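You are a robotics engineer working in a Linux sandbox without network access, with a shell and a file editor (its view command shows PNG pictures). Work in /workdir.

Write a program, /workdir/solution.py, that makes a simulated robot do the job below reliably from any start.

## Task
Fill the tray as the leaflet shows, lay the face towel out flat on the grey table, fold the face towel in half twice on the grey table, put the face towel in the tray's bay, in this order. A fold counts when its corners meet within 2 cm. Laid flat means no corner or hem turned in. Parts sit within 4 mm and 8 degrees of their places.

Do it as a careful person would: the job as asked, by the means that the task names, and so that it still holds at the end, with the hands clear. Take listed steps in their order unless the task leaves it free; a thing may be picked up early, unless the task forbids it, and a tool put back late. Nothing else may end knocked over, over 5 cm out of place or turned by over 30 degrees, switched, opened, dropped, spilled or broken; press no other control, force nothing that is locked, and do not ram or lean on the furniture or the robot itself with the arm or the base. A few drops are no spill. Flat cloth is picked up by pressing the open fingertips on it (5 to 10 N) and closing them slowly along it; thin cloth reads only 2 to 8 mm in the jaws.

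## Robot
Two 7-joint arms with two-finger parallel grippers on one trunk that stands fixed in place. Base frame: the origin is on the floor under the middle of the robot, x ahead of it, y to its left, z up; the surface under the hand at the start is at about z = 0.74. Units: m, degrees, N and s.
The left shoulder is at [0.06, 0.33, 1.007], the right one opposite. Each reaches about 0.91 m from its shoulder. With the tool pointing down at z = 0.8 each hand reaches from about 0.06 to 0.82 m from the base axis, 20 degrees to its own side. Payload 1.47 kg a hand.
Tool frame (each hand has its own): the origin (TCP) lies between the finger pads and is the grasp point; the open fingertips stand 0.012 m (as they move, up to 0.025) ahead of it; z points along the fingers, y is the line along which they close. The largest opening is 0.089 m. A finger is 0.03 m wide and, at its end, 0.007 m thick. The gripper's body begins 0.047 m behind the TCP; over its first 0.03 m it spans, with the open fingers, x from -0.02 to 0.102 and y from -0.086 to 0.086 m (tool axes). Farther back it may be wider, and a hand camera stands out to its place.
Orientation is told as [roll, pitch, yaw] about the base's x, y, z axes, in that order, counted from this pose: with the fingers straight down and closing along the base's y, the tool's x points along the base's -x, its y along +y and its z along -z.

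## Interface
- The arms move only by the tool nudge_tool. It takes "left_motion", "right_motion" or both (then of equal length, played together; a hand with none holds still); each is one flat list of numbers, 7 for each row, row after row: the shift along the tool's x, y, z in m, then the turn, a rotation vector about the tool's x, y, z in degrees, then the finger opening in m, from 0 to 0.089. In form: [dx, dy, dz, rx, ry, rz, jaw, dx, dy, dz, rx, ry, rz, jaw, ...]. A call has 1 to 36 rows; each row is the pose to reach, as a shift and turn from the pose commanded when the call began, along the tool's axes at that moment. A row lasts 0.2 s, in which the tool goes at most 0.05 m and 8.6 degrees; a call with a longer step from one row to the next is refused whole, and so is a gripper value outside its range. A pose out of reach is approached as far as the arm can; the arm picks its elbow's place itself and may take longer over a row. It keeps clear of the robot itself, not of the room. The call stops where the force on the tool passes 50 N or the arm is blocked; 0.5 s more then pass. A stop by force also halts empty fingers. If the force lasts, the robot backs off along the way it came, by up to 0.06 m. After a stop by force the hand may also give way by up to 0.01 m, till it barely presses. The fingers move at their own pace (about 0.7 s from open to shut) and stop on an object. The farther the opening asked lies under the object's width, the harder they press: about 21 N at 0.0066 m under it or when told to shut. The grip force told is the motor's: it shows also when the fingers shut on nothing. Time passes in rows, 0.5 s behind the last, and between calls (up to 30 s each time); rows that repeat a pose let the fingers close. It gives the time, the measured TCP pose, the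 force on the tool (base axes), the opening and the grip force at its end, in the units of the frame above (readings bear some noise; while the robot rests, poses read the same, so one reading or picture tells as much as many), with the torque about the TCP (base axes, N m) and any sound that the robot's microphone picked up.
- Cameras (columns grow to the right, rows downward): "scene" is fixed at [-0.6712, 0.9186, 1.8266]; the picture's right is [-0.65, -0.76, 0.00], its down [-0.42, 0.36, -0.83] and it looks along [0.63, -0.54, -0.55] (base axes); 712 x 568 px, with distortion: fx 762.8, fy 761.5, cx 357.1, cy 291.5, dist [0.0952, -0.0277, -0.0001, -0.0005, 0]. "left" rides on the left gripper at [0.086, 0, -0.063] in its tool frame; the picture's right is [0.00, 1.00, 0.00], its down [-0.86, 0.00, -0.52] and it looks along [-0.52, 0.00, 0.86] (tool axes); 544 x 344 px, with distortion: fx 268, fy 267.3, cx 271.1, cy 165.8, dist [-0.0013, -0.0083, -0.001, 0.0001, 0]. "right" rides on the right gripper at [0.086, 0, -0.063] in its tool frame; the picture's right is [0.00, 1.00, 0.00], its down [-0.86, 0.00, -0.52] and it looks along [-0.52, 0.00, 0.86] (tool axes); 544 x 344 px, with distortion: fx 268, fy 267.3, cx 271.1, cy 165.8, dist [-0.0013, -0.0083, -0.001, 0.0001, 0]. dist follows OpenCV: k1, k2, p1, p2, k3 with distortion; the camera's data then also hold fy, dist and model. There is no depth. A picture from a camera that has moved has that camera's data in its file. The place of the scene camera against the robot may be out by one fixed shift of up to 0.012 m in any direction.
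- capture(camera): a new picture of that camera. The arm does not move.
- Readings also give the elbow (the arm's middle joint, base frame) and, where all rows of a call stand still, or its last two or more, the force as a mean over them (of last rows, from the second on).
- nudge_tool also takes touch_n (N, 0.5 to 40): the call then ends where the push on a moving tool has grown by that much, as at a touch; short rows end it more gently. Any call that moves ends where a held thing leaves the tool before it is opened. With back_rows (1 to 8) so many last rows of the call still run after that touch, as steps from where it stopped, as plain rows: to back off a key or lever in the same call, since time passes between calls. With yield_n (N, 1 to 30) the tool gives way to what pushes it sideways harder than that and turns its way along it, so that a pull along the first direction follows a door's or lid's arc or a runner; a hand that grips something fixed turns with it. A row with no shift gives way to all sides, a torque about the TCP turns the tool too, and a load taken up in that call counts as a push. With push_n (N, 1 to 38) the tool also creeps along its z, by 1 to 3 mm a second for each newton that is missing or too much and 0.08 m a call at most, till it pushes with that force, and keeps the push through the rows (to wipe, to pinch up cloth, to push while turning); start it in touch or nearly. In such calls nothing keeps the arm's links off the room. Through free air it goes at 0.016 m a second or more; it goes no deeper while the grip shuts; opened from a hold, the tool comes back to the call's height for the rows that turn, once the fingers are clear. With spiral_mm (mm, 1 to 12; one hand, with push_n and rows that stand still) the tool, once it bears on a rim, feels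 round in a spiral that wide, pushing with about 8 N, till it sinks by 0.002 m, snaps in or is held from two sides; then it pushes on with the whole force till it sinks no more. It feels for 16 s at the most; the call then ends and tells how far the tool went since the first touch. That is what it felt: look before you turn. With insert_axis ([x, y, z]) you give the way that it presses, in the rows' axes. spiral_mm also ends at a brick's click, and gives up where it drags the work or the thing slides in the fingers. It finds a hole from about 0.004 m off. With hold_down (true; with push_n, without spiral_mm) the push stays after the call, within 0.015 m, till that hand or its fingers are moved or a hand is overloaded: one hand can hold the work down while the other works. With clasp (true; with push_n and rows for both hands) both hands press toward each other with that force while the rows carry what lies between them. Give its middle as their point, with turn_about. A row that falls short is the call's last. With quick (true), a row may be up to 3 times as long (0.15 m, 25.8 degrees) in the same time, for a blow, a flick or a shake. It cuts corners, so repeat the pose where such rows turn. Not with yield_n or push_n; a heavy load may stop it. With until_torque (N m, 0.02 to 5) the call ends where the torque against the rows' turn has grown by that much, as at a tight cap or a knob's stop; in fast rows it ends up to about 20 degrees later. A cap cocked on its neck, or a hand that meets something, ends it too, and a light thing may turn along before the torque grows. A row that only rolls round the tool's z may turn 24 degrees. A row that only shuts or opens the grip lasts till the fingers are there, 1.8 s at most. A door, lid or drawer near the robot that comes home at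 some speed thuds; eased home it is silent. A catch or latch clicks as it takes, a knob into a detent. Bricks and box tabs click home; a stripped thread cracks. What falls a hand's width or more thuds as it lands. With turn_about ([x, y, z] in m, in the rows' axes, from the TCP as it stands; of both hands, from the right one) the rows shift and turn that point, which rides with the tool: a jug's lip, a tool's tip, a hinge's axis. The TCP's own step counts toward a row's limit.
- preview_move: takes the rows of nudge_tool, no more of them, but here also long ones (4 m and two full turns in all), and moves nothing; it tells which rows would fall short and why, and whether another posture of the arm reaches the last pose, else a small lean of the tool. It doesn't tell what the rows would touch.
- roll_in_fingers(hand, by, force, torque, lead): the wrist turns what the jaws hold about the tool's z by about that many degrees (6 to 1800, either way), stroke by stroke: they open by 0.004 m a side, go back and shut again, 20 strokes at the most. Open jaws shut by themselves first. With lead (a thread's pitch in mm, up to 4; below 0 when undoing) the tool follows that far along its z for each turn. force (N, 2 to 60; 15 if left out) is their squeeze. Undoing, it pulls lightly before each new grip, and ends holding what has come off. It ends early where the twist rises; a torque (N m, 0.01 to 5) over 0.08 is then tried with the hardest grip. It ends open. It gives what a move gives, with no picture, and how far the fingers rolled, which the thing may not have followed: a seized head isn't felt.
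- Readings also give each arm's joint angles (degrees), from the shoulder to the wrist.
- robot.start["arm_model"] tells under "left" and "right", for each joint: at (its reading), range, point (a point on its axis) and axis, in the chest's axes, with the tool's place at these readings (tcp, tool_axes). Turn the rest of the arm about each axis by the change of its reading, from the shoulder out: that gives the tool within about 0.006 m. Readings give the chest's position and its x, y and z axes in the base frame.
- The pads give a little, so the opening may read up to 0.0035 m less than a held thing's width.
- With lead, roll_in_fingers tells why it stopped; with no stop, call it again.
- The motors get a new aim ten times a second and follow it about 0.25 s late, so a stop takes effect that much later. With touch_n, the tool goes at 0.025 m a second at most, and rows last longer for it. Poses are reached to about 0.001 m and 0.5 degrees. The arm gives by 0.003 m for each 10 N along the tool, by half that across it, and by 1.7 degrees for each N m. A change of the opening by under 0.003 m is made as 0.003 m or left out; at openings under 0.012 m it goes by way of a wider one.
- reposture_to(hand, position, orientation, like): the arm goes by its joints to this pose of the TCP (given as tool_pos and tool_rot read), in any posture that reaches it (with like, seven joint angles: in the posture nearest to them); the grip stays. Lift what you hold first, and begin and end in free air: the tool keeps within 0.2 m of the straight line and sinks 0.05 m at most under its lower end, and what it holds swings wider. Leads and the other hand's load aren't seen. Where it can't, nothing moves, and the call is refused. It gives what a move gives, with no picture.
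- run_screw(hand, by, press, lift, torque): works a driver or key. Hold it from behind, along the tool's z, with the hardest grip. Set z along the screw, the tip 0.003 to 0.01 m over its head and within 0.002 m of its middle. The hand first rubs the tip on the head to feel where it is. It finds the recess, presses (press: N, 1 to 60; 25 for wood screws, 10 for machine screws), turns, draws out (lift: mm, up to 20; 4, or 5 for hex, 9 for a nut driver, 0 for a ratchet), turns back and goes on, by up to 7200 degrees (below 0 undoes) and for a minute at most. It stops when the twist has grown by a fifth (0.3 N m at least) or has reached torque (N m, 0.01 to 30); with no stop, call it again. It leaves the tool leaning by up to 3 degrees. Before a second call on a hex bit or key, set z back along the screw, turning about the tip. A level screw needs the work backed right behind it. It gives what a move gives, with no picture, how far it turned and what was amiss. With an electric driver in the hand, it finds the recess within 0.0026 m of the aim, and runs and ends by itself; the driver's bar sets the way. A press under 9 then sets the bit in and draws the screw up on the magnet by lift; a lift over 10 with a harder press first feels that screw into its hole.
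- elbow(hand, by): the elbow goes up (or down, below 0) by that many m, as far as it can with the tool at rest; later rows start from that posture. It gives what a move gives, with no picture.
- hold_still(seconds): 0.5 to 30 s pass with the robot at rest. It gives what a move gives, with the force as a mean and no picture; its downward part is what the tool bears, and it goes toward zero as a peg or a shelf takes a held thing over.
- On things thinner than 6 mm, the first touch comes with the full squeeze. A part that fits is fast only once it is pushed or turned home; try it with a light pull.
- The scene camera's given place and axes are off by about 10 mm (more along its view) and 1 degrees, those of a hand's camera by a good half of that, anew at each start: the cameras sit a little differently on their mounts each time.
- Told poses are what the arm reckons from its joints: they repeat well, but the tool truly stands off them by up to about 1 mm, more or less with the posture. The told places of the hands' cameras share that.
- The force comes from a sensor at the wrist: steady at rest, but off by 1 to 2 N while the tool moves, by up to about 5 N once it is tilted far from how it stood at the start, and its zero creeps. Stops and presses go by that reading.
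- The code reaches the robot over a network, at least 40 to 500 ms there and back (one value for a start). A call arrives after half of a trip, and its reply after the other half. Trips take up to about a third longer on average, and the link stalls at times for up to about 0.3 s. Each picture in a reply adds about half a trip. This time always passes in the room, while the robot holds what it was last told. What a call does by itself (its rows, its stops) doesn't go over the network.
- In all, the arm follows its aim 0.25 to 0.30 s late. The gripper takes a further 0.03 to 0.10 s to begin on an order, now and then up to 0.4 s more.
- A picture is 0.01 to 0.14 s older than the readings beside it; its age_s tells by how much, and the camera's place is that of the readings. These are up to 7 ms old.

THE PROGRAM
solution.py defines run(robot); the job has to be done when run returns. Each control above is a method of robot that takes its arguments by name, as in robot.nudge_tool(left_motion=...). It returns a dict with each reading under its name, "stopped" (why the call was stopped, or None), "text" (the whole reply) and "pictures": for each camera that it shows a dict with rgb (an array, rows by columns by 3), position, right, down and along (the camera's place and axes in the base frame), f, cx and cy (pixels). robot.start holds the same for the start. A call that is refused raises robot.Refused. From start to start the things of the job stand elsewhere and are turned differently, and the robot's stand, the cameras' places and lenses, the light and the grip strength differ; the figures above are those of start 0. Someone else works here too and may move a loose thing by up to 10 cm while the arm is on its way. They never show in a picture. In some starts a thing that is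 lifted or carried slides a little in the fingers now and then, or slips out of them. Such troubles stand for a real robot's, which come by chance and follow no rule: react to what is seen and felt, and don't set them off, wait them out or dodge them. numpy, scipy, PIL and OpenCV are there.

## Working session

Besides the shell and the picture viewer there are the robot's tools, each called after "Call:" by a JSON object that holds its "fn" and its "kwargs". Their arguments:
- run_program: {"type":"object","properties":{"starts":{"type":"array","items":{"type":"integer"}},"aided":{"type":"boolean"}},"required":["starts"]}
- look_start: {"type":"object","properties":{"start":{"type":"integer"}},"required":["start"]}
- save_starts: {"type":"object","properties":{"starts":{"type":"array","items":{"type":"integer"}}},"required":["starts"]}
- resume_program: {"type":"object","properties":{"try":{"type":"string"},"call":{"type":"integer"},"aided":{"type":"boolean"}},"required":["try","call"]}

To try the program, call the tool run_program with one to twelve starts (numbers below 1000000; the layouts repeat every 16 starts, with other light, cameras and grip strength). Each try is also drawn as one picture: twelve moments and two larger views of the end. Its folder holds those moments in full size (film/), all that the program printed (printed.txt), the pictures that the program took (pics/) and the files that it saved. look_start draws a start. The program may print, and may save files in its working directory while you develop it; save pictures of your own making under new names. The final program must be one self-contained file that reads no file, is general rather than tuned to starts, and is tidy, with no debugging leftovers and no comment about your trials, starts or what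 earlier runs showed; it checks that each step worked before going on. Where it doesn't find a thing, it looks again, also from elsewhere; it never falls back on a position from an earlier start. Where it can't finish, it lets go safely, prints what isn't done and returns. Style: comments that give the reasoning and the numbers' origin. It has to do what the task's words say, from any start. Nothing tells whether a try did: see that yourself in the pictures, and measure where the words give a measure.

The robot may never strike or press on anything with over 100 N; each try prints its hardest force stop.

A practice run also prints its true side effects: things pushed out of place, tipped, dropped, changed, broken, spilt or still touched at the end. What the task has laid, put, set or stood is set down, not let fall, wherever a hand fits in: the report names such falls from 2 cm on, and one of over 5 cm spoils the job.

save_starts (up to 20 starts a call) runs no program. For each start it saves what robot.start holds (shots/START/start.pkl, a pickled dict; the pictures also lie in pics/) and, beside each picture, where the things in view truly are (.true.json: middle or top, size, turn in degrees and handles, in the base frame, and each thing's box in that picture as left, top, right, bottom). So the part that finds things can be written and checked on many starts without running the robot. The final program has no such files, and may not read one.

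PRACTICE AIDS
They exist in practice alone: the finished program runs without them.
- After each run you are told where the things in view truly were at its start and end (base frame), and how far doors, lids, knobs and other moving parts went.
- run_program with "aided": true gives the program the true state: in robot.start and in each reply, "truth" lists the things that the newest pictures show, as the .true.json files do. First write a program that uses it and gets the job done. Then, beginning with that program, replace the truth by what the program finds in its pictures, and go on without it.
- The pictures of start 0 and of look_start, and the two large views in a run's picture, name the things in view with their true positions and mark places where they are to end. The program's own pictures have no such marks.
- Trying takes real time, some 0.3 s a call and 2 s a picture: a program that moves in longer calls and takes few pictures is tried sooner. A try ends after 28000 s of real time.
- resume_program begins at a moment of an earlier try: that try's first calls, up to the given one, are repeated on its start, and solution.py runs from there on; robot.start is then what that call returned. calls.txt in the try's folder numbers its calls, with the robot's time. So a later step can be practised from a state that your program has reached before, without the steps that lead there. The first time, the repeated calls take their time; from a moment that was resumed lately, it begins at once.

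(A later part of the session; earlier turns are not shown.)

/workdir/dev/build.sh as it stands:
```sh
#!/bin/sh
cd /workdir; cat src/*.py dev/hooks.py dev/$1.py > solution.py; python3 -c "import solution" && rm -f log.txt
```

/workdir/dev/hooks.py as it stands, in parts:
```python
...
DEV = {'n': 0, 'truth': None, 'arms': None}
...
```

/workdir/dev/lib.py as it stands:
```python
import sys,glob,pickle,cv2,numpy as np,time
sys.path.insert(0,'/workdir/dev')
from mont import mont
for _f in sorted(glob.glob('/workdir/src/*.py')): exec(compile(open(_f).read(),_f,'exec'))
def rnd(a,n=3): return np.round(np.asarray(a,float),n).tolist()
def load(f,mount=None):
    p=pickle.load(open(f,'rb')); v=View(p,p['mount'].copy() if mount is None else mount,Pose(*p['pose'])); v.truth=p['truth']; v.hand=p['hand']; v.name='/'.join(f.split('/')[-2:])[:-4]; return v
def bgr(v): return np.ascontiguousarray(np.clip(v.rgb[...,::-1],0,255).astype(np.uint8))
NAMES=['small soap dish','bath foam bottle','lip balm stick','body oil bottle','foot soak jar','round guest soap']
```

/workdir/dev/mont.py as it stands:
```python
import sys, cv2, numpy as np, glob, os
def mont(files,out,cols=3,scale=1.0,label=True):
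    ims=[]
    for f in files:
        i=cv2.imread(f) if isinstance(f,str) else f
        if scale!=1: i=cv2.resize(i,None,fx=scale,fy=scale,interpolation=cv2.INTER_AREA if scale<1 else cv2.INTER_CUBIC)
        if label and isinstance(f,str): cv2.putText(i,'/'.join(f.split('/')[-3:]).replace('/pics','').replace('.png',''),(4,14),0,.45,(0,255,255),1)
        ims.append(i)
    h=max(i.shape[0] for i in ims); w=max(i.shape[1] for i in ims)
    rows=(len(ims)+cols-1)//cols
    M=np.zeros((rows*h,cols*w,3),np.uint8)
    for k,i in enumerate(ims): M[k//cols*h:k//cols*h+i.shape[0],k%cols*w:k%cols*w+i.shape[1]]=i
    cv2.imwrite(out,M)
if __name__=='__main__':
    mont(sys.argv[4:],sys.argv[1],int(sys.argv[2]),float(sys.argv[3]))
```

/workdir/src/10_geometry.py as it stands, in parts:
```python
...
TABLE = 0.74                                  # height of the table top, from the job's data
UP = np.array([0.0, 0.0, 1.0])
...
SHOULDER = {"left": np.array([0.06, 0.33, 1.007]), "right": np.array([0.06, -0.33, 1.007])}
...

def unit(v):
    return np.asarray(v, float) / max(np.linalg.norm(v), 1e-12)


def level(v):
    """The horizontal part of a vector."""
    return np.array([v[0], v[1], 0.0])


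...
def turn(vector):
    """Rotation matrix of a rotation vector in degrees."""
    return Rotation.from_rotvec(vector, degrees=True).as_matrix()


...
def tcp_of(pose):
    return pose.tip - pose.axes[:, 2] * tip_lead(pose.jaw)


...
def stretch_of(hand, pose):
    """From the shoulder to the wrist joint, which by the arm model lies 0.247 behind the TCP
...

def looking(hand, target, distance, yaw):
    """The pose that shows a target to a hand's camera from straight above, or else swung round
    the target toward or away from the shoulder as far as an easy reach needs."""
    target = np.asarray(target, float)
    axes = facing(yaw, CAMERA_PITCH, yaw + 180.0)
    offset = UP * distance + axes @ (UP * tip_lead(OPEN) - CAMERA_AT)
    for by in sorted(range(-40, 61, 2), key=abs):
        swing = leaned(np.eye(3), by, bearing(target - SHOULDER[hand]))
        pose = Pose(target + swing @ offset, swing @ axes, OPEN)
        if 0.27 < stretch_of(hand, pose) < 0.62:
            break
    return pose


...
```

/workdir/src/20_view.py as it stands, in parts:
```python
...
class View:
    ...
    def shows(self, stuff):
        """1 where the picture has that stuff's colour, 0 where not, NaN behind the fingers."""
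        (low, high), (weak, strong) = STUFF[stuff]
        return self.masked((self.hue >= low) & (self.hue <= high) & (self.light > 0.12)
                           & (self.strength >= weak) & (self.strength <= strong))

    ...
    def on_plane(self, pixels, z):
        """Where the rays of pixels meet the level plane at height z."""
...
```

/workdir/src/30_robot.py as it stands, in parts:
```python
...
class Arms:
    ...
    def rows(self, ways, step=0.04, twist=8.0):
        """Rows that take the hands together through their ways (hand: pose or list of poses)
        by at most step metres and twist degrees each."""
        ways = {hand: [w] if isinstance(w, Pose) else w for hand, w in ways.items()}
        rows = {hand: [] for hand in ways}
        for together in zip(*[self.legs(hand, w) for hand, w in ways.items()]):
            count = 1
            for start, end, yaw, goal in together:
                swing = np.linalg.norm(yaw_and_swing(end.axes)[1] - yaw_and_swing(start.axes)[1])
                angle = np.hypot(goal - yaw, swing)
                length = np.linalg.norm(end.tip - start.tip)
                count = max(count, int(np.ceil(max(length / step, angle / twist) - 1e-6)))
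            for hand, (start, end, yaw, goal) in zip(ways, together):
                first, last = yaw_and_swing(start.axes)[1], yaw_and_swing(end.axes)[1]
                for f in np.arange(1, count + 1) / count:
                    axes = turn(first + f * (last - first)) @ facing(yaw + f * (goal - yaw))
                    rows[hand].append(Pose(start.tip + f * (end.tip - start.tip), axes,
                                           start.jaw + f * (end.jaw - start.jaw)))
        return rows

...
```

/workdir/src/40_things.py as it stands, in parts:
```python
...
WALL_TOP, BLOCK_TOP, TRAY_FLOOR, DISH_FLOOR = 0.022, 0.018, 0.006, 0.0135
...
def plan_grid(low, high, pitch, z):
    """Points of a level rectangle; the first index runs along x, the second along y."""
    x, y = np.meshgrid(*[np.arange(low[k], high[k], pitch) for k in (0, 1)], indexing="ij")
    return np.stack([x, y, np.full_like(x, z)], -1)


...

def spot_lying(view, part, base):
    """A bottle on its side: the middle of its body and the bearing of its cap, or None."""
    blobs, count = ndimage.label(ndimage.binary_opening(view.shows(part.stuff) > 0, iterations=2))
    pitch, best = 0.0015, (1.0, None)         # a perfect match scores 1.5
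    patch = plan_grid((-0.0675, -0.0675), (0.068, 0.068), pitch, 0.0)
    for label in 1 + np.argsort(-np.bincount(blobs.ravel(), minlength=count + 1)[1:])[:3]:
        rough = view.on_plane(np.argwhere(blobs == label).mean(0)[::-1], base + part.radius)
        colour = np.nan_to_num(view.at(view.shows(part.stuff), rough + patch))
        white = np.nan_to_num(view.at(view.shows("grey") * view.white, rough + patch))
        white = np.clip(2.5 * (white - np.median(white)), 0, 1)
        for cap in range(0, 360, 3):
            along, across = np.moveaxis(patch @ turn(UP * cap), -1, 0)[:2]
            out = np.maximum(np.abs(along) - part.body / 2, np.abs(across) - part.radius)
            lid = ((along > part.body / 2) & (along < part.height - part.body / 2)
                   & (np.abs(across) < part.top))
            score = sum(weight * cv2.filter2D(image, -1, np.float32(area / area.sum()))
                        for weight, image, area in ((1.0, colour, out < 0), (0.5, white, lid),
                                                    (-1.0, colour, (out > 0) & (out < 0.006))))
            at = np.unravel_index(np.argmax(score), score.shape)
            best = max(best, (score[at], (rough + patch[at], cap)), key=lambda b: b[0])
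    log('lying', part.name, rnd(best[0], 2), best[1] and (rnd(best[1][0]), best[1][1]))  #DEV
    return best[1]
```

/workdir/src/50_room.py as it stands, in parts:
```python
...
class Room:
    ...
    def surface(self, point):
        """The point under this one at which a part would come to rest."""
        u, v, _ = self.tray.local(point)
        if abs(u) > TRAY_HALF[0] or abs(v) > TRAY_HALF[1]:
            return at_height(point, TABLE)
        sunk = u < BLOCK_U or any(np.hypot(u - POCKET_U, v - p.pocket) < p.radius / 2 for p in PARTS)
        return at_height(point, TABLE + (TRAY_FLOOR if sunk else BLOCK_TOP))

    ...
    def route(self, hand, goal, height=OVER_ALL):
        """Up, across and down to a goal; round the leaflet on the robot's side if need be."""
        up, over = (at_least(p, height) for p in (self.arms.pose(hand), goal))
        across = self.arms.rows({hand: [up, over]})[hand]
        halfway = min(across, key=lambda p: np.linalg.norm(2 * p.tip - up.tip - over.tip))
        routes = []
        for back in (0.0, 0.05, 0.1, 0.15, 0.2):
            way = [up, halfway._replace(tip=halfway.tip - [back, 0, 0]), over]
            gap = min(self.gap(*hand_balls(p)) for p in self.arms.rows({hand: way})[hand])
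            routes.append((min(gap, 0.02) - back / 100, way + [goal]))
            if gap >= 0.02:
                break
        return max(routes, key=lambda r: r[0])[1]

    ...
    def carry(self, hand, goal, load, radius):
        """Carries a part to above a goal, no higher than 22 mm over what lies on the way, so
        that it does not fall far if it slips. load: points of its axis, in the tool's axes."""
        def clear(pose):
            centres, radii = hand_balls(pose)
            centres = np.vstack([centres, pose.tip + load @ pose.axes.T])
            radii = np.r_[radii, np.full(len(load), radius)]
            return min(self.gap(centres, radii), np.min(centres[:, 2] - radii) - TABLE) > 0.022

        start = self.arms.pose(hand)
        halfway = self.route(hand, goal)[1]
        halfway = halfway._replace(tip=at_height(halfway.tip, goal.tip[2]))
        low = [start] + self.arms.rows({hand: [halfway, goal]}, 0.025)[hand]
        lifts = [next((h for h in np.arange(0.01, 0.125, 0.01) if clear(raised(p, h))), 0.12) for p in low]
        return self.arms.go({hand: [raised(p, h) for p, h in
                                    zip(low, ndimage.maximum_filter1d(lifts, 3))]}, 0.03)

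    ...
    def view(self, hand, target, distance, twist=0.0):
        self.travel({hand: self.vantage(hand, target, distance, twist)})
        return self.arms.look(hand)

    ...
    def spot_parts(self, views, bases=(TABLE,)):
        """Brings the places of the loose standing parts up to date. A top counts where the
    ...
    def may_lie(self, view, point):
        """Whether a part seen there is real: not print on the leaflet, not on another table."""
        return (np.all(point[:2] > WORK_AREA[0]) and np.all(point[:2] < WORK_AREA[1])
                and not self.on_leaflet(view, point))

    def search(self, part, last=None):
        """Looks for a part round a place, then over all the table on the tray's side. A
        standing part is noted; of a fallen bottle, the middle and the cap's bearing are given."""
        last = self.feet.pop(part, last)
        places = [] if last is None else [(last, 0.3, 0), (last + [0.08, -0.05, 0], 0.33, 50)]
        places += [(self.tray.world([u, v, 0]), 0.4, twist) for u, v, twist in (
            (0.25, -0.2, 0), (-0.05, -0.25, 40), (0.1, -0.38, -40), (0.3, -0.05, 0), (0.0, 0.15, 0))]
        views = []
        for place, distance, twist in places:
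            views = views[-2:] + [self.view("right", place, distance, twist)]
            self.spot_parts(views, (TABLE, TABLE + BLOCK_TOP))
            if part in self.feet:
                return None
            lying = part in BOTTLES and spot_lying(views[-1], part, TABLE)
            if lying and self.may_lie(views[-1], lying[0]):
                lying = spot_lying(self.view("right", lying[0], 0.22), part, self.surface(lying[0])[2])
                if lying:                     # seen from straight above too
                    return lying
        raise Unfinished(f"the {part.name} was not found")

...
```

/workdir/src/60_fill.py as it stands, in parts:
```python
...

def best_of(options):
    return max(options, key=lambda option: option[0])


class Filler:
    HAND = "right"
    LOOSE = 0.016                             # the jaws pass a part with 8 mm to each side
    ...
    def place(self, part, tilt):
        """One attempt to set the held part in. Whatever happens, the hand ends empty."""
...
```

View /workdir/tmp/m.png

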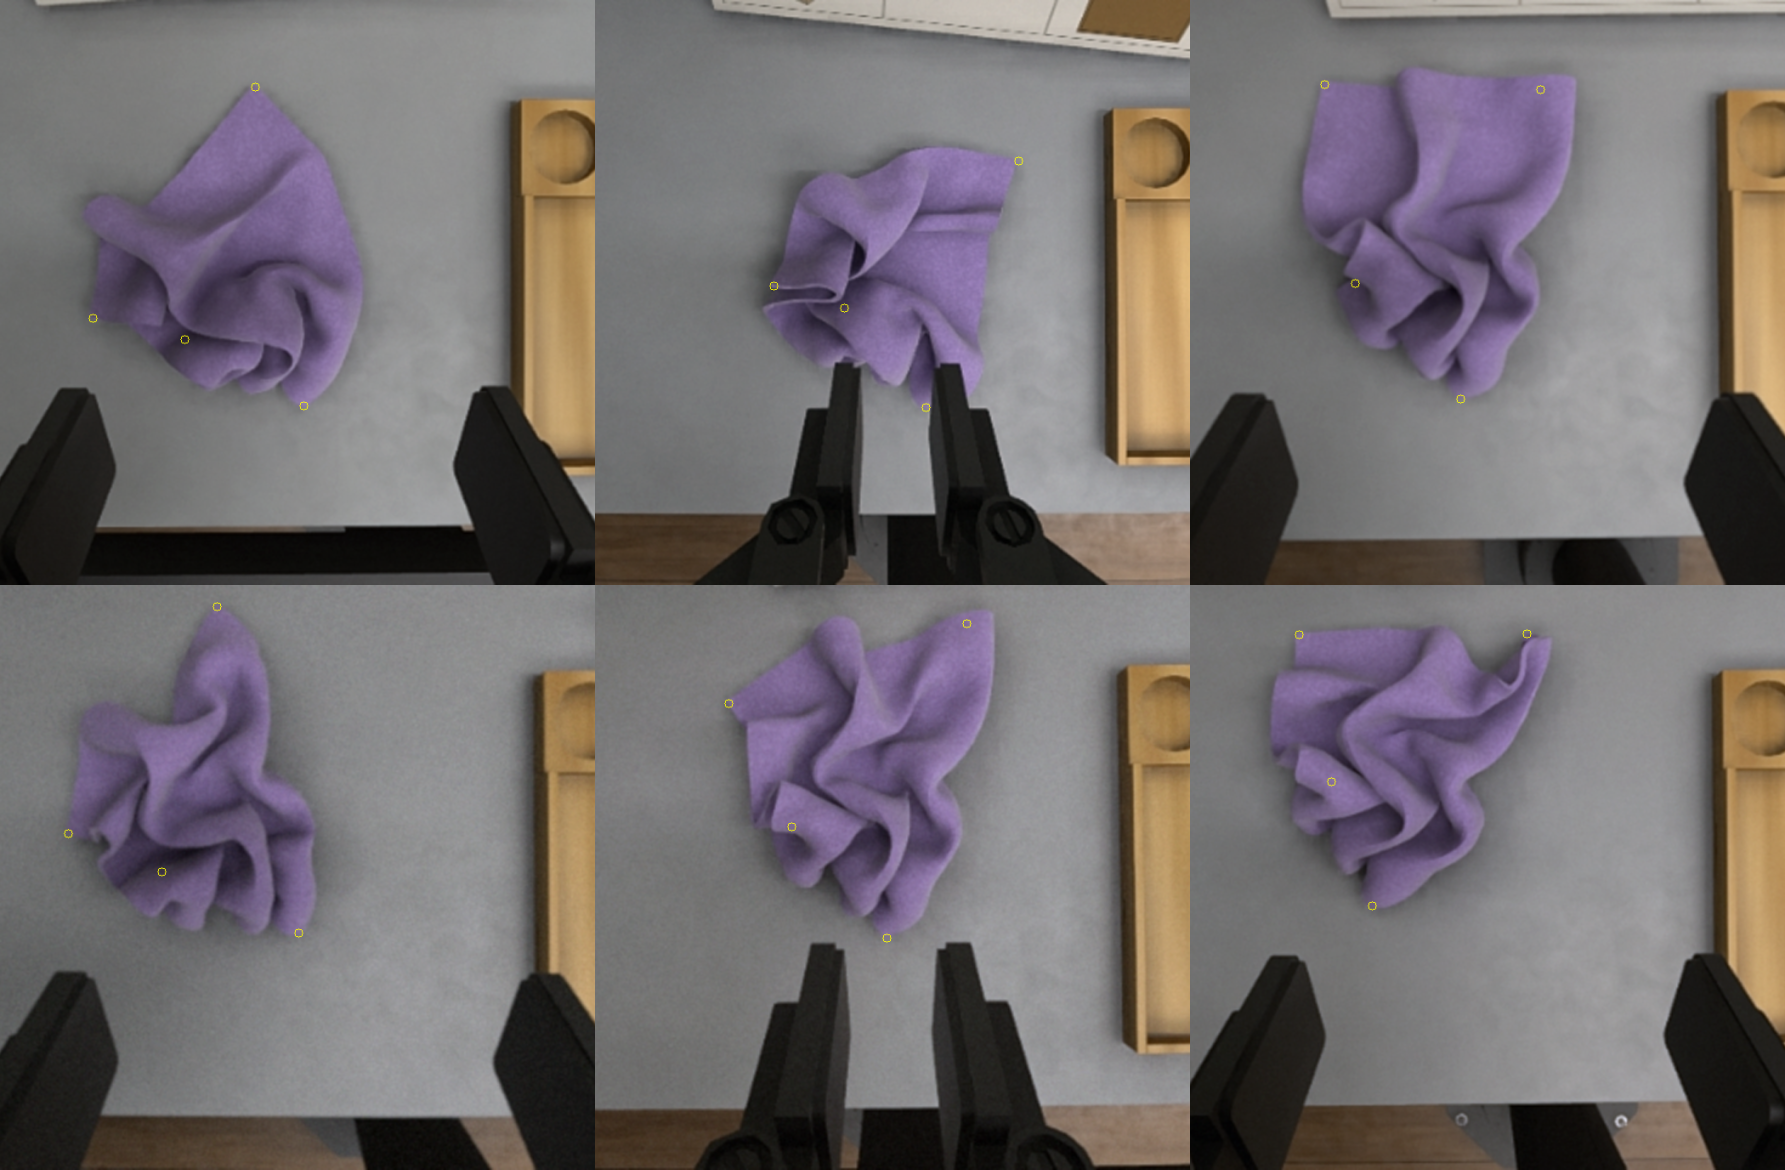

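```bash
cd /workdir; ls runs/008_start3/*.pkl runs/009_start3/*.pkl; cat runs/008_start3/log.txt runs/009_start3/log.txt | cut -c1-330; cat > dev/t.py <<'E'
from lib import *
ims=[]
for f in sorted(glob.glob('runs/008_start3/p*fold*.pkl'))+sorted(glob.glob('runs/009_start3/p*left_fold2.pkl'))+sorted(glob.glob('runs/009_start3/p*left_bay.pkl')):
    p=pickle.load(open(f,'rb'))
    if p['cam']=='scene': continue
    ims.append(cv2.resize(p['rgb'][...,::-1],None,fx=1.6,fy=1.6,interpolation=cv2.INTER_CUBIC))
mont(ims,'tmp/m.png',2)
E
python3 dev/t.py
```

```text
runs/008_start3/p001_left_x.pkl
runs/008_start3/p009_left_end.pkl
runs/008_start3/p011_left_open.pkl
runs/008_start3/p015_left_fold.pkl
runs/008_start3/p019_left_pinch2.pkl
runs/008_start3/p021_scene_mid.pkl
runs/008_start3/p023_left_end2.pkl
runs/008_start3/p026_left_fold2.pkl
runs/008_start3/p027_scene_fold2.pkl
runs/009_start3/p001_left_x.pkl
runs/009_start3/p005_left_pinch2.pkl
runs/009_start3/p007_left_end2.pkl
runs/009_start3/p012_left_fold2.pkl
runs/009_start3/p016_left_pinch3.pkl
runs/009_start3/p018_scene_up.pkl
runs/009_start3/p019_left_up.pkl
runs/009_start3/p022_scene_down.pkl
runs/009_start3/p027_left_bay.pkl
runs/009_start3/p028_scene_bay.pkl
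pinch 4 left touch 0.0033 end [0.0015, -0.0001, 0.0042] w 0.0036 28.0 dt 2.6
  corner-tip [-3.0, 18.0, 16.0]
pinch 7 right touch 0.0028 end [-0.0006, 0.0016, 0.0025] w 0.004 9.4 dt 7.0
  corner-tip [-1.0, -14.0, 2.0]
moved [[0.0, 0.0, 0.0], [20.0, 6.0, 1.0], [22.0, 0.0, 6.0], [-2.0, 1.0, 0.0]]
end [0.596, 0.326, 0.756] [0.594, 0.065, 0.753] ([[0.615, 0.049, 0.743], [0.593, 0.051, 0.755], [0.596, 0.345, 0.772], [0.616, 0.346, 0.743]], 'sides', [0.025, 0.295, 0.035, 0.297], 0.51, 0.772)
open ([[0.614, 0.05, 0.743], [0.608, 0.05, 0.756], [0.616, 0.339, 0.773], [0.616, 0.346, 0.743]], 'sides', [0.014, 0.29, 0.031, 0.296], 0.51, 0.773)
fold 15 ([[0.614, 0.05, 0.743], [0.608, 0.05, 0.756], [0.625, 0.341, 0.745], [0.616, 0.346, 0.743]], 'sides', [0.014, 0.292, 0.01, 0.296], 0.51, 0.763) [[0.471, 0.052, 0.751], [0.614, 0.05, 0.743], [0.625, 0.341, 0.745], [0.482, 0.348, 0.758]] [9.0, -5.0, 2.0] [-6.0, 0.0, 13.0]
pinch 18 left touch 0.0062 end [0.002, 0.0018, 0.0053] w 0.0112 27.9 dt 2.2
moved [[1.0, 4.0, 0.0], [0.0, 5.0, 0.0], [-6.0, 2.0, 4.0], [-6.0, 0.0, 0.0]]
mid ([[0.615, 0.054, 0.743], [0.608, 0.055, 0.756], [0.614, 0.215, 0.84], [0.604, 0.22, 0.834]], 'sides', [0.015, 0.181, 0.013, 0.19], 0.31, 0.87)
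end ([[0.615, 0.056, 0.743], [0.61, 0.057, 0.753], [0.614, 0.083, 0.773], [0.603, 0.095, 0.767]], 'sides', [0.011, 0.033, 0.017, 0.047], 0.24, 0.803)
fold2 27 ([[0.616, 0.056, 0.743], [0.611, 0.055, 0.749], [0.611, 0.026, 0.747], [0.606, 0.037, 0.76]], 'sides', [0.008, 0.029, 0.018, 0.027], 0.28, 0.776) [[0.471, 0.187, 0.747], [0.472, 0.037, 0.765], [0.611, 0.026, 0.747], [0.617, 0.189, 0.747]]
real 74.5792760848999
pinch 4 left touch 0.0059 end [0.0014, -0.0036, 0.0064] w 0.0092 28.2 dt 2.8
moved [[-3.0, 2.0, 12.0], [-6.0, 6.0, 14.0], [1.0, -5.0, 1.0], [2.0, -5.0, 0.0]]
end ([[0.617, 0.318, 0.793], [0.608, 0.328, 0.802], [0.626, 0.336, 0.746], [0.618, 0.341, 0.743]], 'sides', [0.016, 0.059, 0.01, 0.055], 0.25, 0.802)
  pressed at [0.5586, 0.3259, 0.7573] 0.0068 [-0.5, 0.0, 1.8]
fold2 12 ([[0.627, 0.333, 0.76], [0.623, 0.357, 0.743], [0.629, 0.329, 0.746], [0.621, 0.335, 0.743]], 'sides', [0.03, 0.029, 0.01, 0.018], 0.29, 0.787) [[0.472, 0.212, 0.748], [0.617, 0.191, 0.752], [0.623, 0.357, 0.743], [0.498, 0.356, 0.771]] moved [[13.0, 283.0, 17.0], [15.0, 307.0, -13.0], [4.0, -12.0, 1.0], [5.0, -11.0, 0.
pinch 15 left touch 0.0086 end [0.0028, 0.0014, 0.0119] w 0.0092 28.2 dt 2.9
moved [[-4.0, -18.0, 25.0], [-4.0, -24.0, 14.0], [1.0, -8.0, 18.0], [-2.0, -10.0, 16.0]]
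up [0.568, 0.228, 0.928] ([[0.624, 0.201, 0.95], [0.621, 0.245, 0.933], [0.631, 0.229, 0.939], [0.622, 0.235, 0.933]], 'sides', [0.047, 0.02, 0.012, 0.038], 0.09, 0.964)
down ([[0.532, -0.082, 0.805], [0.524, -0.047, 0.785], [0.536, -0.061, 0.79], [0.526, -0.057, 0.783]], 'sides', [0.041, 0.019, 0.013, 0.034], 0.22, 0.814)
  pressed at [0.4741, -0.0696, 0.7656] 0.0088 [0.7, 0.3, 1.9]
bay 28 [ 0.461 -0.116  0.746] ([[0.537, -0.044, 0.769], [0.53, -0.015, 0.749], [0.538, -0.037, 0.752], [0.529, -0.036, 0.749]], 'sides', [0.036, 0.024, 0.01, 0.023], 0.27, 0.789) [[0.401, -0.028, 0.77], [0.392, -0.169, 0.751], [0.536, -0.181, 0.758], [0.53, -0.015, 0.749]]
real 74.55860161781311
```

View /workdir/tmp/m.png

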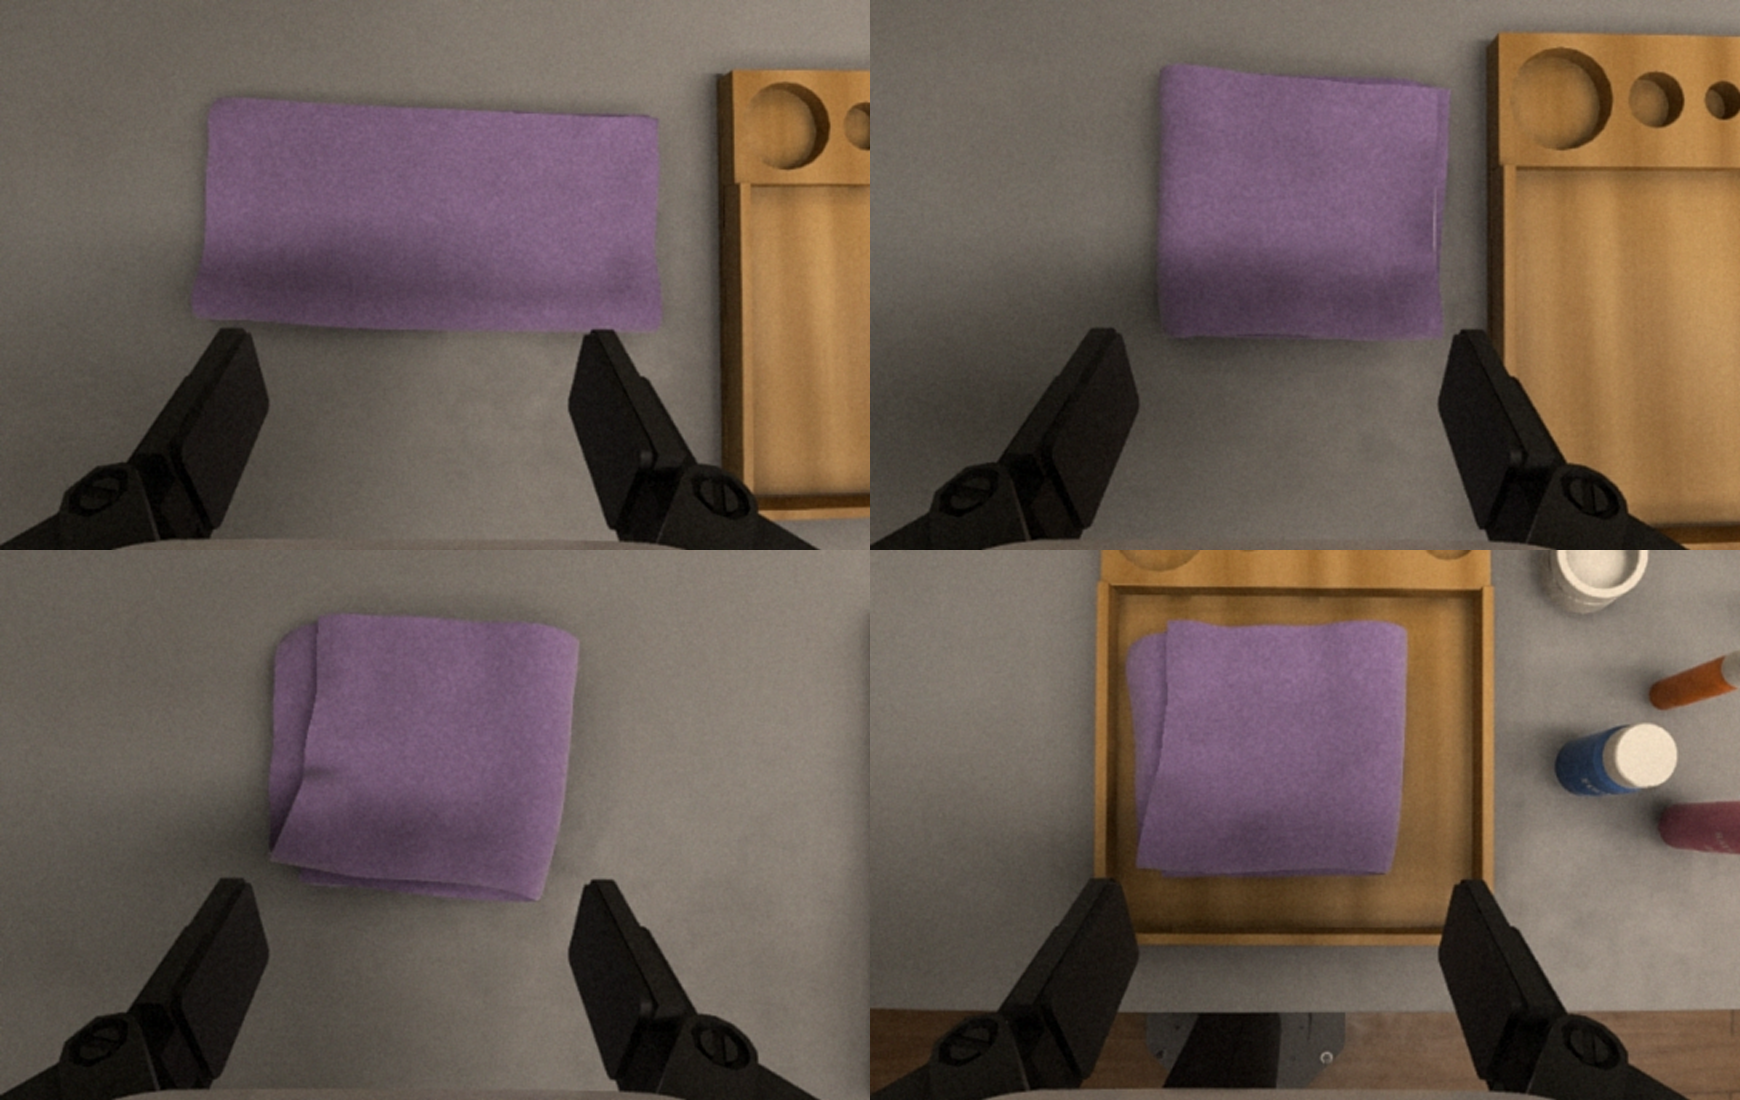

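```bash
cd /workdir; python3 - <<'E'
import re
def sub(f,a,b):
    s=open(f).read(); assert s.count(a)==1,(f,a,s.count(a)); open(f,'w').write(s.replace(a,b))
sub('src/30_robot.py','''                angle = np.hypot(goal - yaw, swing)
                length = np.linalg.norm(end.tip - start.tip)
''','''                angle = abs(goal - yaw) + swing
                length = max(np.linalg.norm(end.tip - start.tip),
                             np.linalg.norm(tcp_of(end) - tcp_of(start)))
''')
sub('src/10_geometry.py','''def looking(hand''','''def drawn_in(hand, pose):
    """A pose on the way somewhere, shifted level toward the shoulder as far as the reach needs."""
    for _ in range(30):
        if stretch_of(hand, pose) < 0.632:
            break
        pose = pose._replace(tip=pose.tip + 0.005 * unit(level(SHOULDER[hand] - pose.tip)))
    return pose


def looking(hand''')
sub('src/50_room.py','''            way = [up, halfway._replace(tip=halfway.tip - [back, 0, 0]), over]
''','''            way = [up, drawn_in(hand, halfway._replace(tip=halfway.tip - [back, 0, 0])), over]
''')
sub('src/50_room.py','''        low = [start] + self.arms.rows({hand: [halfway, goal]}, 0.025)[hand]
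''','''        low = [start] + [drawn_in(hand, p) for p in self.arms.rows({hand: [halfway, goal]}, 0.025)[hand]]
''')
E
cat runs/014_start9/log.txt | tail -12 | cut -c1-250; ls runs/014_start*/p*.pkl | awk -F/ '{print $2}' | uniq -c; grep -h lying runs/014_start*/log.txt | head -30
```

```text
[76 143s] lying lip balm 1.04 ([0.511, -0.488, 0.75], 162)
[76 143s] ---- laid down lip balm
[77 147s] TEXT right hand out of reach, approached as far as the arm can: row 9 (row 9: the arm is stretched; short by 0.012 m and 1.0 degrees) [6.3, 62.6, -74.2, 26.3, -108.5, -78.4, 165.6]
[78 148s] TEXT right hand out of reach, approached as far as the arm can: row 2 (row 2: the arm is stretched; short by 0.025 m and 1.0 degrees) [6.6, 62.5, -74.0, 26.7, -108.7, -78.2, 165.5]
[81 154s] lying lip balm 1.0 None
[83 158s] lying lip balm 1.06 ([0.511, -0.488, 0.75], 162)
[85 163s] lying lip balm 1.0 None
[87 166s] lying lip balm 1.05 ([0.508, -0.487, 0.75], 165)
[89 171s] lying lip balm 1.0 None
[91 176s] lying lip balm 1.0 None
[93 181s] lying lip balm 1.0 None
[93 181s] UNFINISHED the lip balm was not found
     26 014_start1
     29 014_start12
     29 014_start14
     30 014_start9
[66 122s] lying lip balm 1.14 ([0.532, -0.439, 0.75], 168)
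[68 124s] lying lip balm 1.0 None
[70 128s] lying lip balm 1.07 ([0.53, -0.438, 0.75], 168)
[72 132s] lying lip balm 1.0 ([0.531, -0.439, 0.75], 168)
[82 152s] lying lip balm 1.0 None
[84 156s] lying lip balm 1.05 ([0.404, -0.438, 0.75], 72)
[86 161s] lying lip balm 1.11 ([0.403, -0.437, 0.75], 75)
[56 107s] lying foot soak jar 1.13 ([0.581, -0.475, 0.759], 165)
[58 110s] lying foot soak jar 1.0 None
[60 113s] lying foot soak jar 1.0 None
[62 118s] lying foot soak jar 1.02 ([0.577, -0.475, 0.759], 165)
[64 123s] lying foot soak jar 1.0 None
[66 126s] lying foot soak jar 1.2 ([0.588, -0.476, 0.759], 162)
[68 132s] lying foot soak jar 1.0 None
[70 136s] lying foot soak jar 1.17 ([0.581, -0.474, 0.759], 165)
[72 142s] lying foot soak jar 1.0 None
[74 146s] lying foot soak jar 1.0 None
[76 151s] lying foot soak jar 1.09 ([0.587, -0.472, 0.759], 183)
[78 156s] lying foot soak jar 1.0 None
[62 112s] lying foot soak jar 1.11 ([0.588, -0.483, 0.759], 162)
[64 116s] lying foot soak jar 1.0 None
[66 119s] lying foot soak jar 1.0 None
[68 124s] lying foot soak jar 1.02 ([0.587, -0.483, 0.759], 162)
[70 129s] lying foot soak jar 1.0 None
[72 133s] lying foot soak jar 1.15 ([0.595, -0.485, 0.759], 162)
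[74 138s] lying foot soak jar 1.0 None
[76 142s] lying foot soak jar 1.2 ([0.59, -0.484, 0.759], 162)
[78 148s] lying foot soak jar 1.0 None
[80 152s] lying foot soak jar 1.0 None
[82 157s] lying foot soak jar 1.0 None
```

```bash
cd /workdir; python3 - <<'E'
s=open('src/40_things.py').read()
i=s.index('def spot_lying')
s=s[:i]+'''def spot_lying(view, part, base):
    """A bottle on its side: the middle of its body and the bearing of its cap, or None."""
    blobs, count = ndimage.label(ndimage.binary_opening(view.shows(part.stuff) > 0, iterations=2))
    patch, best = plan_grid((-0.06, -0.06), (0.0605, 0.0605), 0.0015, 0.0), (0.7, None, 0)
    for label in 1 + np.argsort(-np.bincount(blobs.ravel(), minlength=count + 1)[1:])[:3]:
        rough = view.on_plane(np.argwhere(blobs == label).mean(0)[::-1], base + part.radius)
        colour = np.nan_to_num(view.at(view.shows(part.stuff), rough + patch))
        for axis in range(0, 180, 3):
            out = (np.abs(patch @ turn(UP * axis))[..., :2] - [part.body / 2, part.radius]).max(-1)
            inside, around = out < 0, (out > 0) & (out < 0.006)
            # A perfect match scores 1.
            score = cv2.filter2D(colour, -1, np.float32(inside / inside.sum() - around / around.sum()))
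            at = np.unravel_index(np.argmax(score), score.shape)
            best = best_of([best, (score[at], rough + patch[at], axis)])
    score, middle, axis = best
    if middle is None:
        return None

    def cap_light(way):
        """Beyond the capped end lies white plastic, beyond the other one shaded table."""
        cap = plan_grid((part.body / 2 + 0.003, -part.top / 2),
                        (part.height - part.body / 2 - 0.001, part.top / 2), 0.002, 0.0)
        return np.nanmean(np.r_[view.at(view.white, middle + cap @ turn(UP * way).T).ravel(), 0.0])

    log('lying', part.name, rnd(score, 2), rnd(middle), axis, rnd([cap_light(axis), cap_light(axis + 180)], 2))  #DEV
    return middle, max(axis, axis + 180, key=cap_light)
'''
open('src/40_things.py','w').write(s)
s=open('src/60_fill.py').read()
s=s.replace('''def best_of(options):
    return max(options, key=lambda option: option[0])


''','')
open('src/60_fill.py','w').write(s)
s=open('src/10_geometry.py').read()
s=s.replace('''def unit(v):''','''def best_of(options):
    """The option whose first entry, its score, is the highest."""
    return max(options, key=lambda option: option[0])


def unit(v):''')
open('src/10_geometry.py','w').write(s)
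E
cat > dev/t.py <<'E'
from lib import *
L=[]
def log(*a): L.append(a)
import lib; lib.log=log
TN=dict(zip([p.name for p in PARTS],['small soap dish','round guest soap','foot soak jar','lip balm stick','body oil bottle','bath foam bottle']))
for s in (1,9,12,14):
  for f in sorted(glob.glob(f'runs/014_start{s}/p*right.pkl'))[-12:]:
    v=load(f)
    for part in BOTTLES:
        L.clear(); r=spot_lying(v,part,TABLE); t=(v.truth or {}).get(TN[part.name])
        if r or (t and t['tilt']>45): print(v.name[4:],part.name,L and L[0][2:], r and r[1], t and (t['centre'],t['tilt'],t['yaw']), 'z%.2f'%v.place[2])
E
python3 dev/t.py 2>&1 | cut -c1-200 | awk 'NR%2==0' | head -50
```

```text
start1/p051_right lip balm (0.81, [0.388, -0.442, 0.75], 45, [0.17, 0.62]) 225 ([0.431, -0.398, 0.771], 0, -15.0) z0.91
start1/p056_right lip balm (0.79, [0.404, -0.426, 0.75], 45, [0.16, 0.62]) 225 ([0.431, -0.398, 0.771], 0, -15.0) z0.94
start1/p056_right bath foam (0.75, [0.642, -0.344, 0.755], 90, [0.66, 0.65]) 90 ([0.642, -0.333, 0.782], 0, -134.0) z0.94
start1/p068_right lip balm (0.73, [0.532, -0.438, 0.75], 168, [1.11, 0.75]) 168 ([0.527, -0.437, 0.75], 90, -103.0) z0.96
start1/p070_right lip balm (0.77, [0.532, -0.438, 0.75], 168, [1.31, 0.63]) 168 ([0.527, -0.437, 0.75], 90, -103.0) z1.07
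start1/p072_right bath foam (0.7, [0.649, -0.323, 0.755], 57, [1.18, 0.82]) 57 ([0.642, -0.333, 0.782], 0, -134.0) z0.96
start1/p084_right lip balm (0.8, [0.404, -0.438, 0.75], 72, [1.35, 0.86]) 72 ([0.406, -0.433, 0.75], 90, 163.0) z1.14
start9/p059_right lip balm (0.76, [0.582, -0.458, 0.75], 60, [0.14, 0.62]) 240 ([0.594, -0.439, 0.771], 0, -164.0) z0.93
start9/p074_right foot soak jar (0.73, [0.655, -0.26, 0.759], 153, [0.53, 0.39]) 153 ([0.654, -0.257, 0.772], 0, 88.0) z1.04
start9/p074_right body oil (0.78, [0.726, -0.32, 0.753], 42, [0.96, 0.78]) 42 ([0.72, -0.326, 0.776], 0, -107.0) z1.04
start9/p081_right lip balm [] None ([0.506, -0.487, 0.75], 90, 71.0) z1.14
start9/p085_right lip balm (0.83, [0.51, -0.488, 0.75], 159, [1.03, 0.84]) 159 ([0.506, -0.487, 0.75], 90, 71.0) z0.96
start9/p089_right lip balm (0.83, [0.51, -0.487, 0.75], 162, [1.12, 0.83]) 162 ([0.506, -0.487, 0.75], 90, 71.0) z0.96
start9/p093_right lip balm [] None ([0.506, -0.487, 0.75], 90, 71.0) z1.14
start12/p056_right foot soak jar (0.87, [0.582, -0.475, 0.759], 165, [1.17, 0.61]) 165 ([0.579, -0.473, 0.759], 90, -106.0) z1.04
start12/p060_right foot soak jar (0.71, [0.584, -0.476, 0.759], 162, [0.7, 0.45]) 162 ([0.579, -0.473, 0.759], 90, -106.0) z1.07
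start12/p064_right foot soak jar (0.82, [0.583, -0.475, 0.759], 165, [0.95, 0.66]) 165 ([0.579, -0.473, 0.759], 90, -106.0) z0.96
start12/p068_right foot soak jar (0.82, [0.582, -0.475, 0.759], 165, [0.87, 0.58]) 165 ([0.579, -0.473, 0.759], 90, -106.0) z0.96
start12/p072_right foot soak jar (0.81, [0.582, -0.475, 0.759], 165, [0.91, 0.62]) 165 ([0.579, -0.473, 0.759], 90, -106.0) z0.96
start12/p076_right foot soak jar [] None ([0.579, -0.473, 0.759], 90, -106.0) z1.14
start14/p062_right foot soak jar (0.87, [0.59, -0.483, 0.759], 162, [1.2, 0.64]) 162 ([0.584, -0.481, 0.759], 90, -106.0) z1.06
start14/p066_right foot soak jar [] None ([0.584, -0.481, 0.759], 90, -106.0) z1.09
start14/p066_right bath foam (0.75, [0.407, -0.371, 0.755], 147, [0.78, 0.6]) 147 ([0.419, -0.378, 0.782], 0, -71.0) z1.09
start14/p070_right foot soak jar (0.79, [0.589, -0.483, 0.759], 162, [0.85, 0.67]) 162 ([0.584, -0.481, 0.759], 90, -106.0) z0.97
start14/p074_right foot soak jar (0.81, [0.589, -0.483, 0.759], 162, [0.82, 0.61]) 162 ([0.584, -0.481, 0.759], 90, -106.0) z0.97
start14/p078_right foot soak jar (0.8, [0.589, -0.482, 0.759], 162, [0.84, 0.64]) 162 ([0.584, -0.481, 0.759], 90, -106.0) z0.98
start14/p082_right foot soak jar [] None ([0.584, -0.481, 0.759], 90, -106.0) z1.15
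```

```bash
cd /workdir; python3 - <<'E'
def sub(f,a,b):
    s=open(f).read(); assert s.count(a)==1,(f,a,s.count(a)); open(f,'w').write(s.replace(a,b))
sub('src/40_things.py','(0.7, None, 0)','(0.55, None, 0)')
sub('src/50_room.py','''            if part in self.feet:
                return None
            lying = part in BOTTLES and spot_lying(views[-1], part, TABLE)
            if lying and self.may_lie(views[-1], lying[0]):
                lying = spot_lying(self.view("right", lying[0], 0.22), part, self.surface(lying[0])[2])
                if lying:                     # seen from straight above too
                    return lying
''','''            lying = part in BOTTLES and part not in self.feet and spot_lying(views[-1], part, TABLE)
            if lying and self.may_lie(views[-1], lying[0]):
                # Seen aslant, a standing bottle looks the same, so look from straight above.
                views.append(self.view("right", lying[0], 0.22))
                self.spot_parts(views[-2:], (TABLE, TABLE + BLOCK_TOP))
                lying = spot_lying(views[-1], part, self.surface(lying[0])[2])
                if lying and part not in self.feet:
                    return lying
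            if part in self.feet:
                return None
''')
E
sh dev/build.sh e12
```

```text
(no output)
```

Call:
{"fn": "run_program", "kwargs": {"starts": [1,9,12,14], "aided": true}}

```text
start 1: the program ran to its end; ended at 344 s after 170 calls; force stops 0; side effects: none; picture: runs/015_start1/film.png
truly, at the start (base frame, m): small soap dish middle [0.73, -0.233, 0.751], turned 152.0 degrees; bath foam bottle middle [0.642, -0.333, 0.782], turned -134.0 degrees; lip balm stick middle [0.431, -0.398, 0.771], turned -15.0 degrees; body oil bottle middle [0.346, -0.281, 0.776], turned -133.0 degrees; foot soak jar middle [0.454, -0.317, 0.766], turned -40.0 degrees; round guest soap middle [0.371, -0.397, 0.751], turned 55.0 degrees; face towel middle [0.505, 0.151, 0.761], its own corners [[0.489, 0.205, 0.743], [0.401, 0.146, 0.743], [0.629, 0.029, 0.753], [0.518, 0.242, 0.783]], 31% lying open; grey table top [0.62, 0.109, 0.74], turned 90.0 degrees; tray's bay top [0.411, -0.117, 0.746], turned 90.0 degrees; guest tray middle [0.445, -0.116, 0.751], turned -90.0 degrees; leaflet middle [0.806, 0.139, 0.873], turned -97.0 degrees
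truly, at the end (base frame, m): small soap dish middle [0.553, -0.031, 0.757], turned 174.0 degrees; bath foam bottle middle [0.553, -0.085, 0.788], turned -48.0 degrees; lip balm stick middle [0.553, -0.124, 0.777], turned -167.0 degrees; body oil bottle middle [0.553, -0.161, 0.782], turned -53.0 degrees; foot soak jar middle [0.554, -0.206, 0.772], turned -28.0 degrees; round guest soap middle [0.551, -0.032, 0.771], turned 97.0 degrees; face towel middle [0.505, 0.151, 0.761], its own corners [[0.489, 0.205, 0.743], [0.401, 0.146, 0.743], [0.629, 0.029, 0.753], [0.518, 0.242, 0.783]], 31% lying open; grey table top [0.62, 0.109, 0.74], turned 90.0 degrees; tray's bay top [0.411, -0.114, 0.746], turned 90.0 degrees; guest tray middle [0.445, -0.114, 0.751], turned -90.0 degrees; leaflet middle [0.806, 0.139, 0.873], turned -97.0 degrees

start 9: the program ran to its end; ended at 299 s after 145 calls; force stops 0; side effects: none; picture: runs/015_start9/film.png
truly, at the start (base frame, m): small soap dish middle [0.433, -0.368, 0.751], turned -77.0 degrees; bath foam bottle middle [0.602, -0.513, 0.782], turned -50.0 degrees; lip balm stick middle [0.594, -0.439, 0.771], turned -164.0 degrees; body oil bottle middle [0.72, -0.326, 0.776], turned -107.0 degrees; foot soak jar middle [0.854, -0.282, 0.766], turned 84.0 degrees; round guest soap middle [0.81, -0.409, 0.751], turned -161.0 degrees; face towel middle [0.631, 0.222, 0.758], its own corners [[0.612, 0.272, 0.743], [0.517, 0.215, 0.743], [0.751, 0.135, 0.753], [0.672, 0.331, 0.747]], 38% lying open; grey table top [0.72, 0.059, 0.74], turned 90.0 degrees; tray's bay top [0.511, -0.166, 0.746], turned 90.0 degrees; guest tray middle [0.545, -0.166, 0.751], turned -90.0 degrees
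truly, at the end (base frame, m): small soap dish middle [0.654, -0.082, 0.757], turned -49.0 degrees; bath foam bottle middle [0.602, -0.513, 0.782], turned -50.0 degrees; lip balm stick middle [0.504, -0.486, 0.771], turned -30.0 degrees; body oil bottle middle [0.72, -0.326, 0.776], turned -107.0 degrees; foot soak jar middle [0.654, -0.257, 0.772], turned 87.0 degrees; round guest soap middle [0.653, -0.08, 0.771], turned -112.0 degrees; face towel middle [0.631, 0.222, 0.758], its own corners [[0.612, 0.272, 0.743], [0.517, 0.215, 0.743], [0.751, 0.135, 0.753], [0.672, 0.331, 0.747]], 38% lying open; grey table top [0.72, 0.059, 0.74], turned 90.0 degrees; tray's bay top [0.511, -0.166, 0.746], turned 90.0 degrees; guest tray middle [0.545, -0.166, 0.751], turned -90.0 degrees; leaflet middle [0.888, 0.007, 0.873], turned -73.0 degrees
UNFINISHED the lip balm was not found

start 12: the program ran to its end; ended at 157 s after 92 calls; force stops 0; side effects: none; picture: runs/015_start12/film.png
truly, at the start (base frame, m): small soap dish middle [0.449, -0.489, 0.751], turned -14.0 degrees; bath foam bottle middle [0.477, -0.58, 0.782], turned 180.0 degrees; lip balm stick middle [0.389, -0.558, 0.771], turned 37.0 degrees; body oil bottle middle [0.37, -0.476, 0.776], turned 45.0 degrees; foot soak jar middle [0.682, -0.385, 0.766], turned -78.0 degrees; round guest soap middle [0.62, -0.423, 0.751], turned 89.0 degrees; face towel middle [0.507, 0.048, 0.759], its own corners [[0.474, 0.109, 0.743], [0.386, 0.036, 0.743], [0.632, -0.03, 0.743], [0.571, 0.157, 0.745]], 38% lying open; grey table top [0.62, -0.041, 0.74], turned 90.0 degrees; tray's bay top [0.411, -0.267, 0.746], turned 90.0 degrees; guest tray middle [0.445, -0.266, 0.751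], turned -90.0 degrees; leaflet middle [0.788, -0.074, 0.873], turned -81.0 degrees
truly, at the end (base frame, m): small soap dish middle [0.552, -0.184, 0.757], turned 25.0 degrees; bath foam bottle middle [0.477, -0.58, 0.782], turned 180.0 degrees; lip balm stick middle [0.389, -0.558, 0.771], turned 37.0 degrees; body oil bottle middle [0.37, -0.476, 0.776], turned 45.0 degrees; foot soak jar middle [0.682, -0.385, 0.766], turned -78.0 degrees; round guest soap middle [0.603, -0.335, 0.76], turned 98.0 degrees; face towel middle [0.507, 0.048, 0.759], its own corners [[0.474, 0.109, 0.743], [0.386, 0.036, 0.743], [0.632, -0.03, 0.743], [0.571, 0.157, 0.745]], 38% lying open; grey table top [0.62, -0.041, 0.74], turned 90.0 degrees; tray's bay top [0.411, -0.267, 0.746], turned 90.0 degrees; guest tray middle [0.445, -0.267, 0.751], turned -90.0 degrees; leaflet middle [0.788, -0.074, 0.873], turned -81.0 degrees
UNFINISHED the soap could not be set into its place

start 14: the program ran to its end; ended at 363 s after 197 calls; force stops 0; side effects: none; picture: runs/015_start14/film.png
truly, at the start (base frame, m): small soap dish middle [0.513, -0.412, 0.751], turned 6.0 degrees; bath foam bottle middle [0.419, -0.378, 0.782], turned -71.0 degrees; lip balm stick middle [0.78, -0.339, 0.771], turned -55.0 degrees; body oil bottle middle [0.438, -0.324, 0.776], turned 159.0 degrees; foot soak jar middle [0.412, -0.434, 0.766], turned -180.0 degrees; round guest soap middle [0.663, -0.281, 0.751], turned 115.0 degrees; face towel middle [0.491, 0.204, 0.76], its own corners [[0.464, 0.231, 0.743], [0.383, 0.168, 0.743], [0.622, 0.105, 0.743], [0.488, 0.297, 0.754]], 42% lying open; grey table top [0.62, 0.059, 0.74], turned 90.0 degrees; tray's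 bay top [0.411, -0.167, 0.746], turned 90.0 degrees; guest tray middle [0.445, -0.166, 0.751], turned -90.0 degrees; leaflet middle [0.75, 0.045, 0.873], turned -92.0 degrees
truly, at the end (base frame, m): small soap dish middle [0.553, -0.083, 0.757], turned 43.0 degrees; bath foam bottle middle [0.553, -0.136, 0.788], turned 9.0 degrees; lip balm stick middle [0.554, -0.176, 0.777], turned -38.0 degrees; body oil bottle middle [0.554, -0.212, 0.782], turned -18.0 degrees; foot soak jar middle [0.554, -0.258, 0.772], turned 71.0 degrees; round guest soap middle [0.553, -0.082, 0.771], turned 137.0 degrees; face towel middle [0.491, 0.204, 0.76], its own corners [[0.464, 0.231, 0.743], [0.383, 0.168, 0.743], [0.622, 0.105, 0.743], [0.488, 0.297, 0.754]], 42% lying open; grey table top [0.62, 0.059, 0.74], turned 90.0 degrees; tray's bay top [0.411, -0.166, 0.746], turned 90.0 degrees; guest tray middle [0.445, -0.166, 0.751], turned -90.0 degrees; leaflet middle [0.75, 0.045, 0.873], turned -92.0 degrees
```

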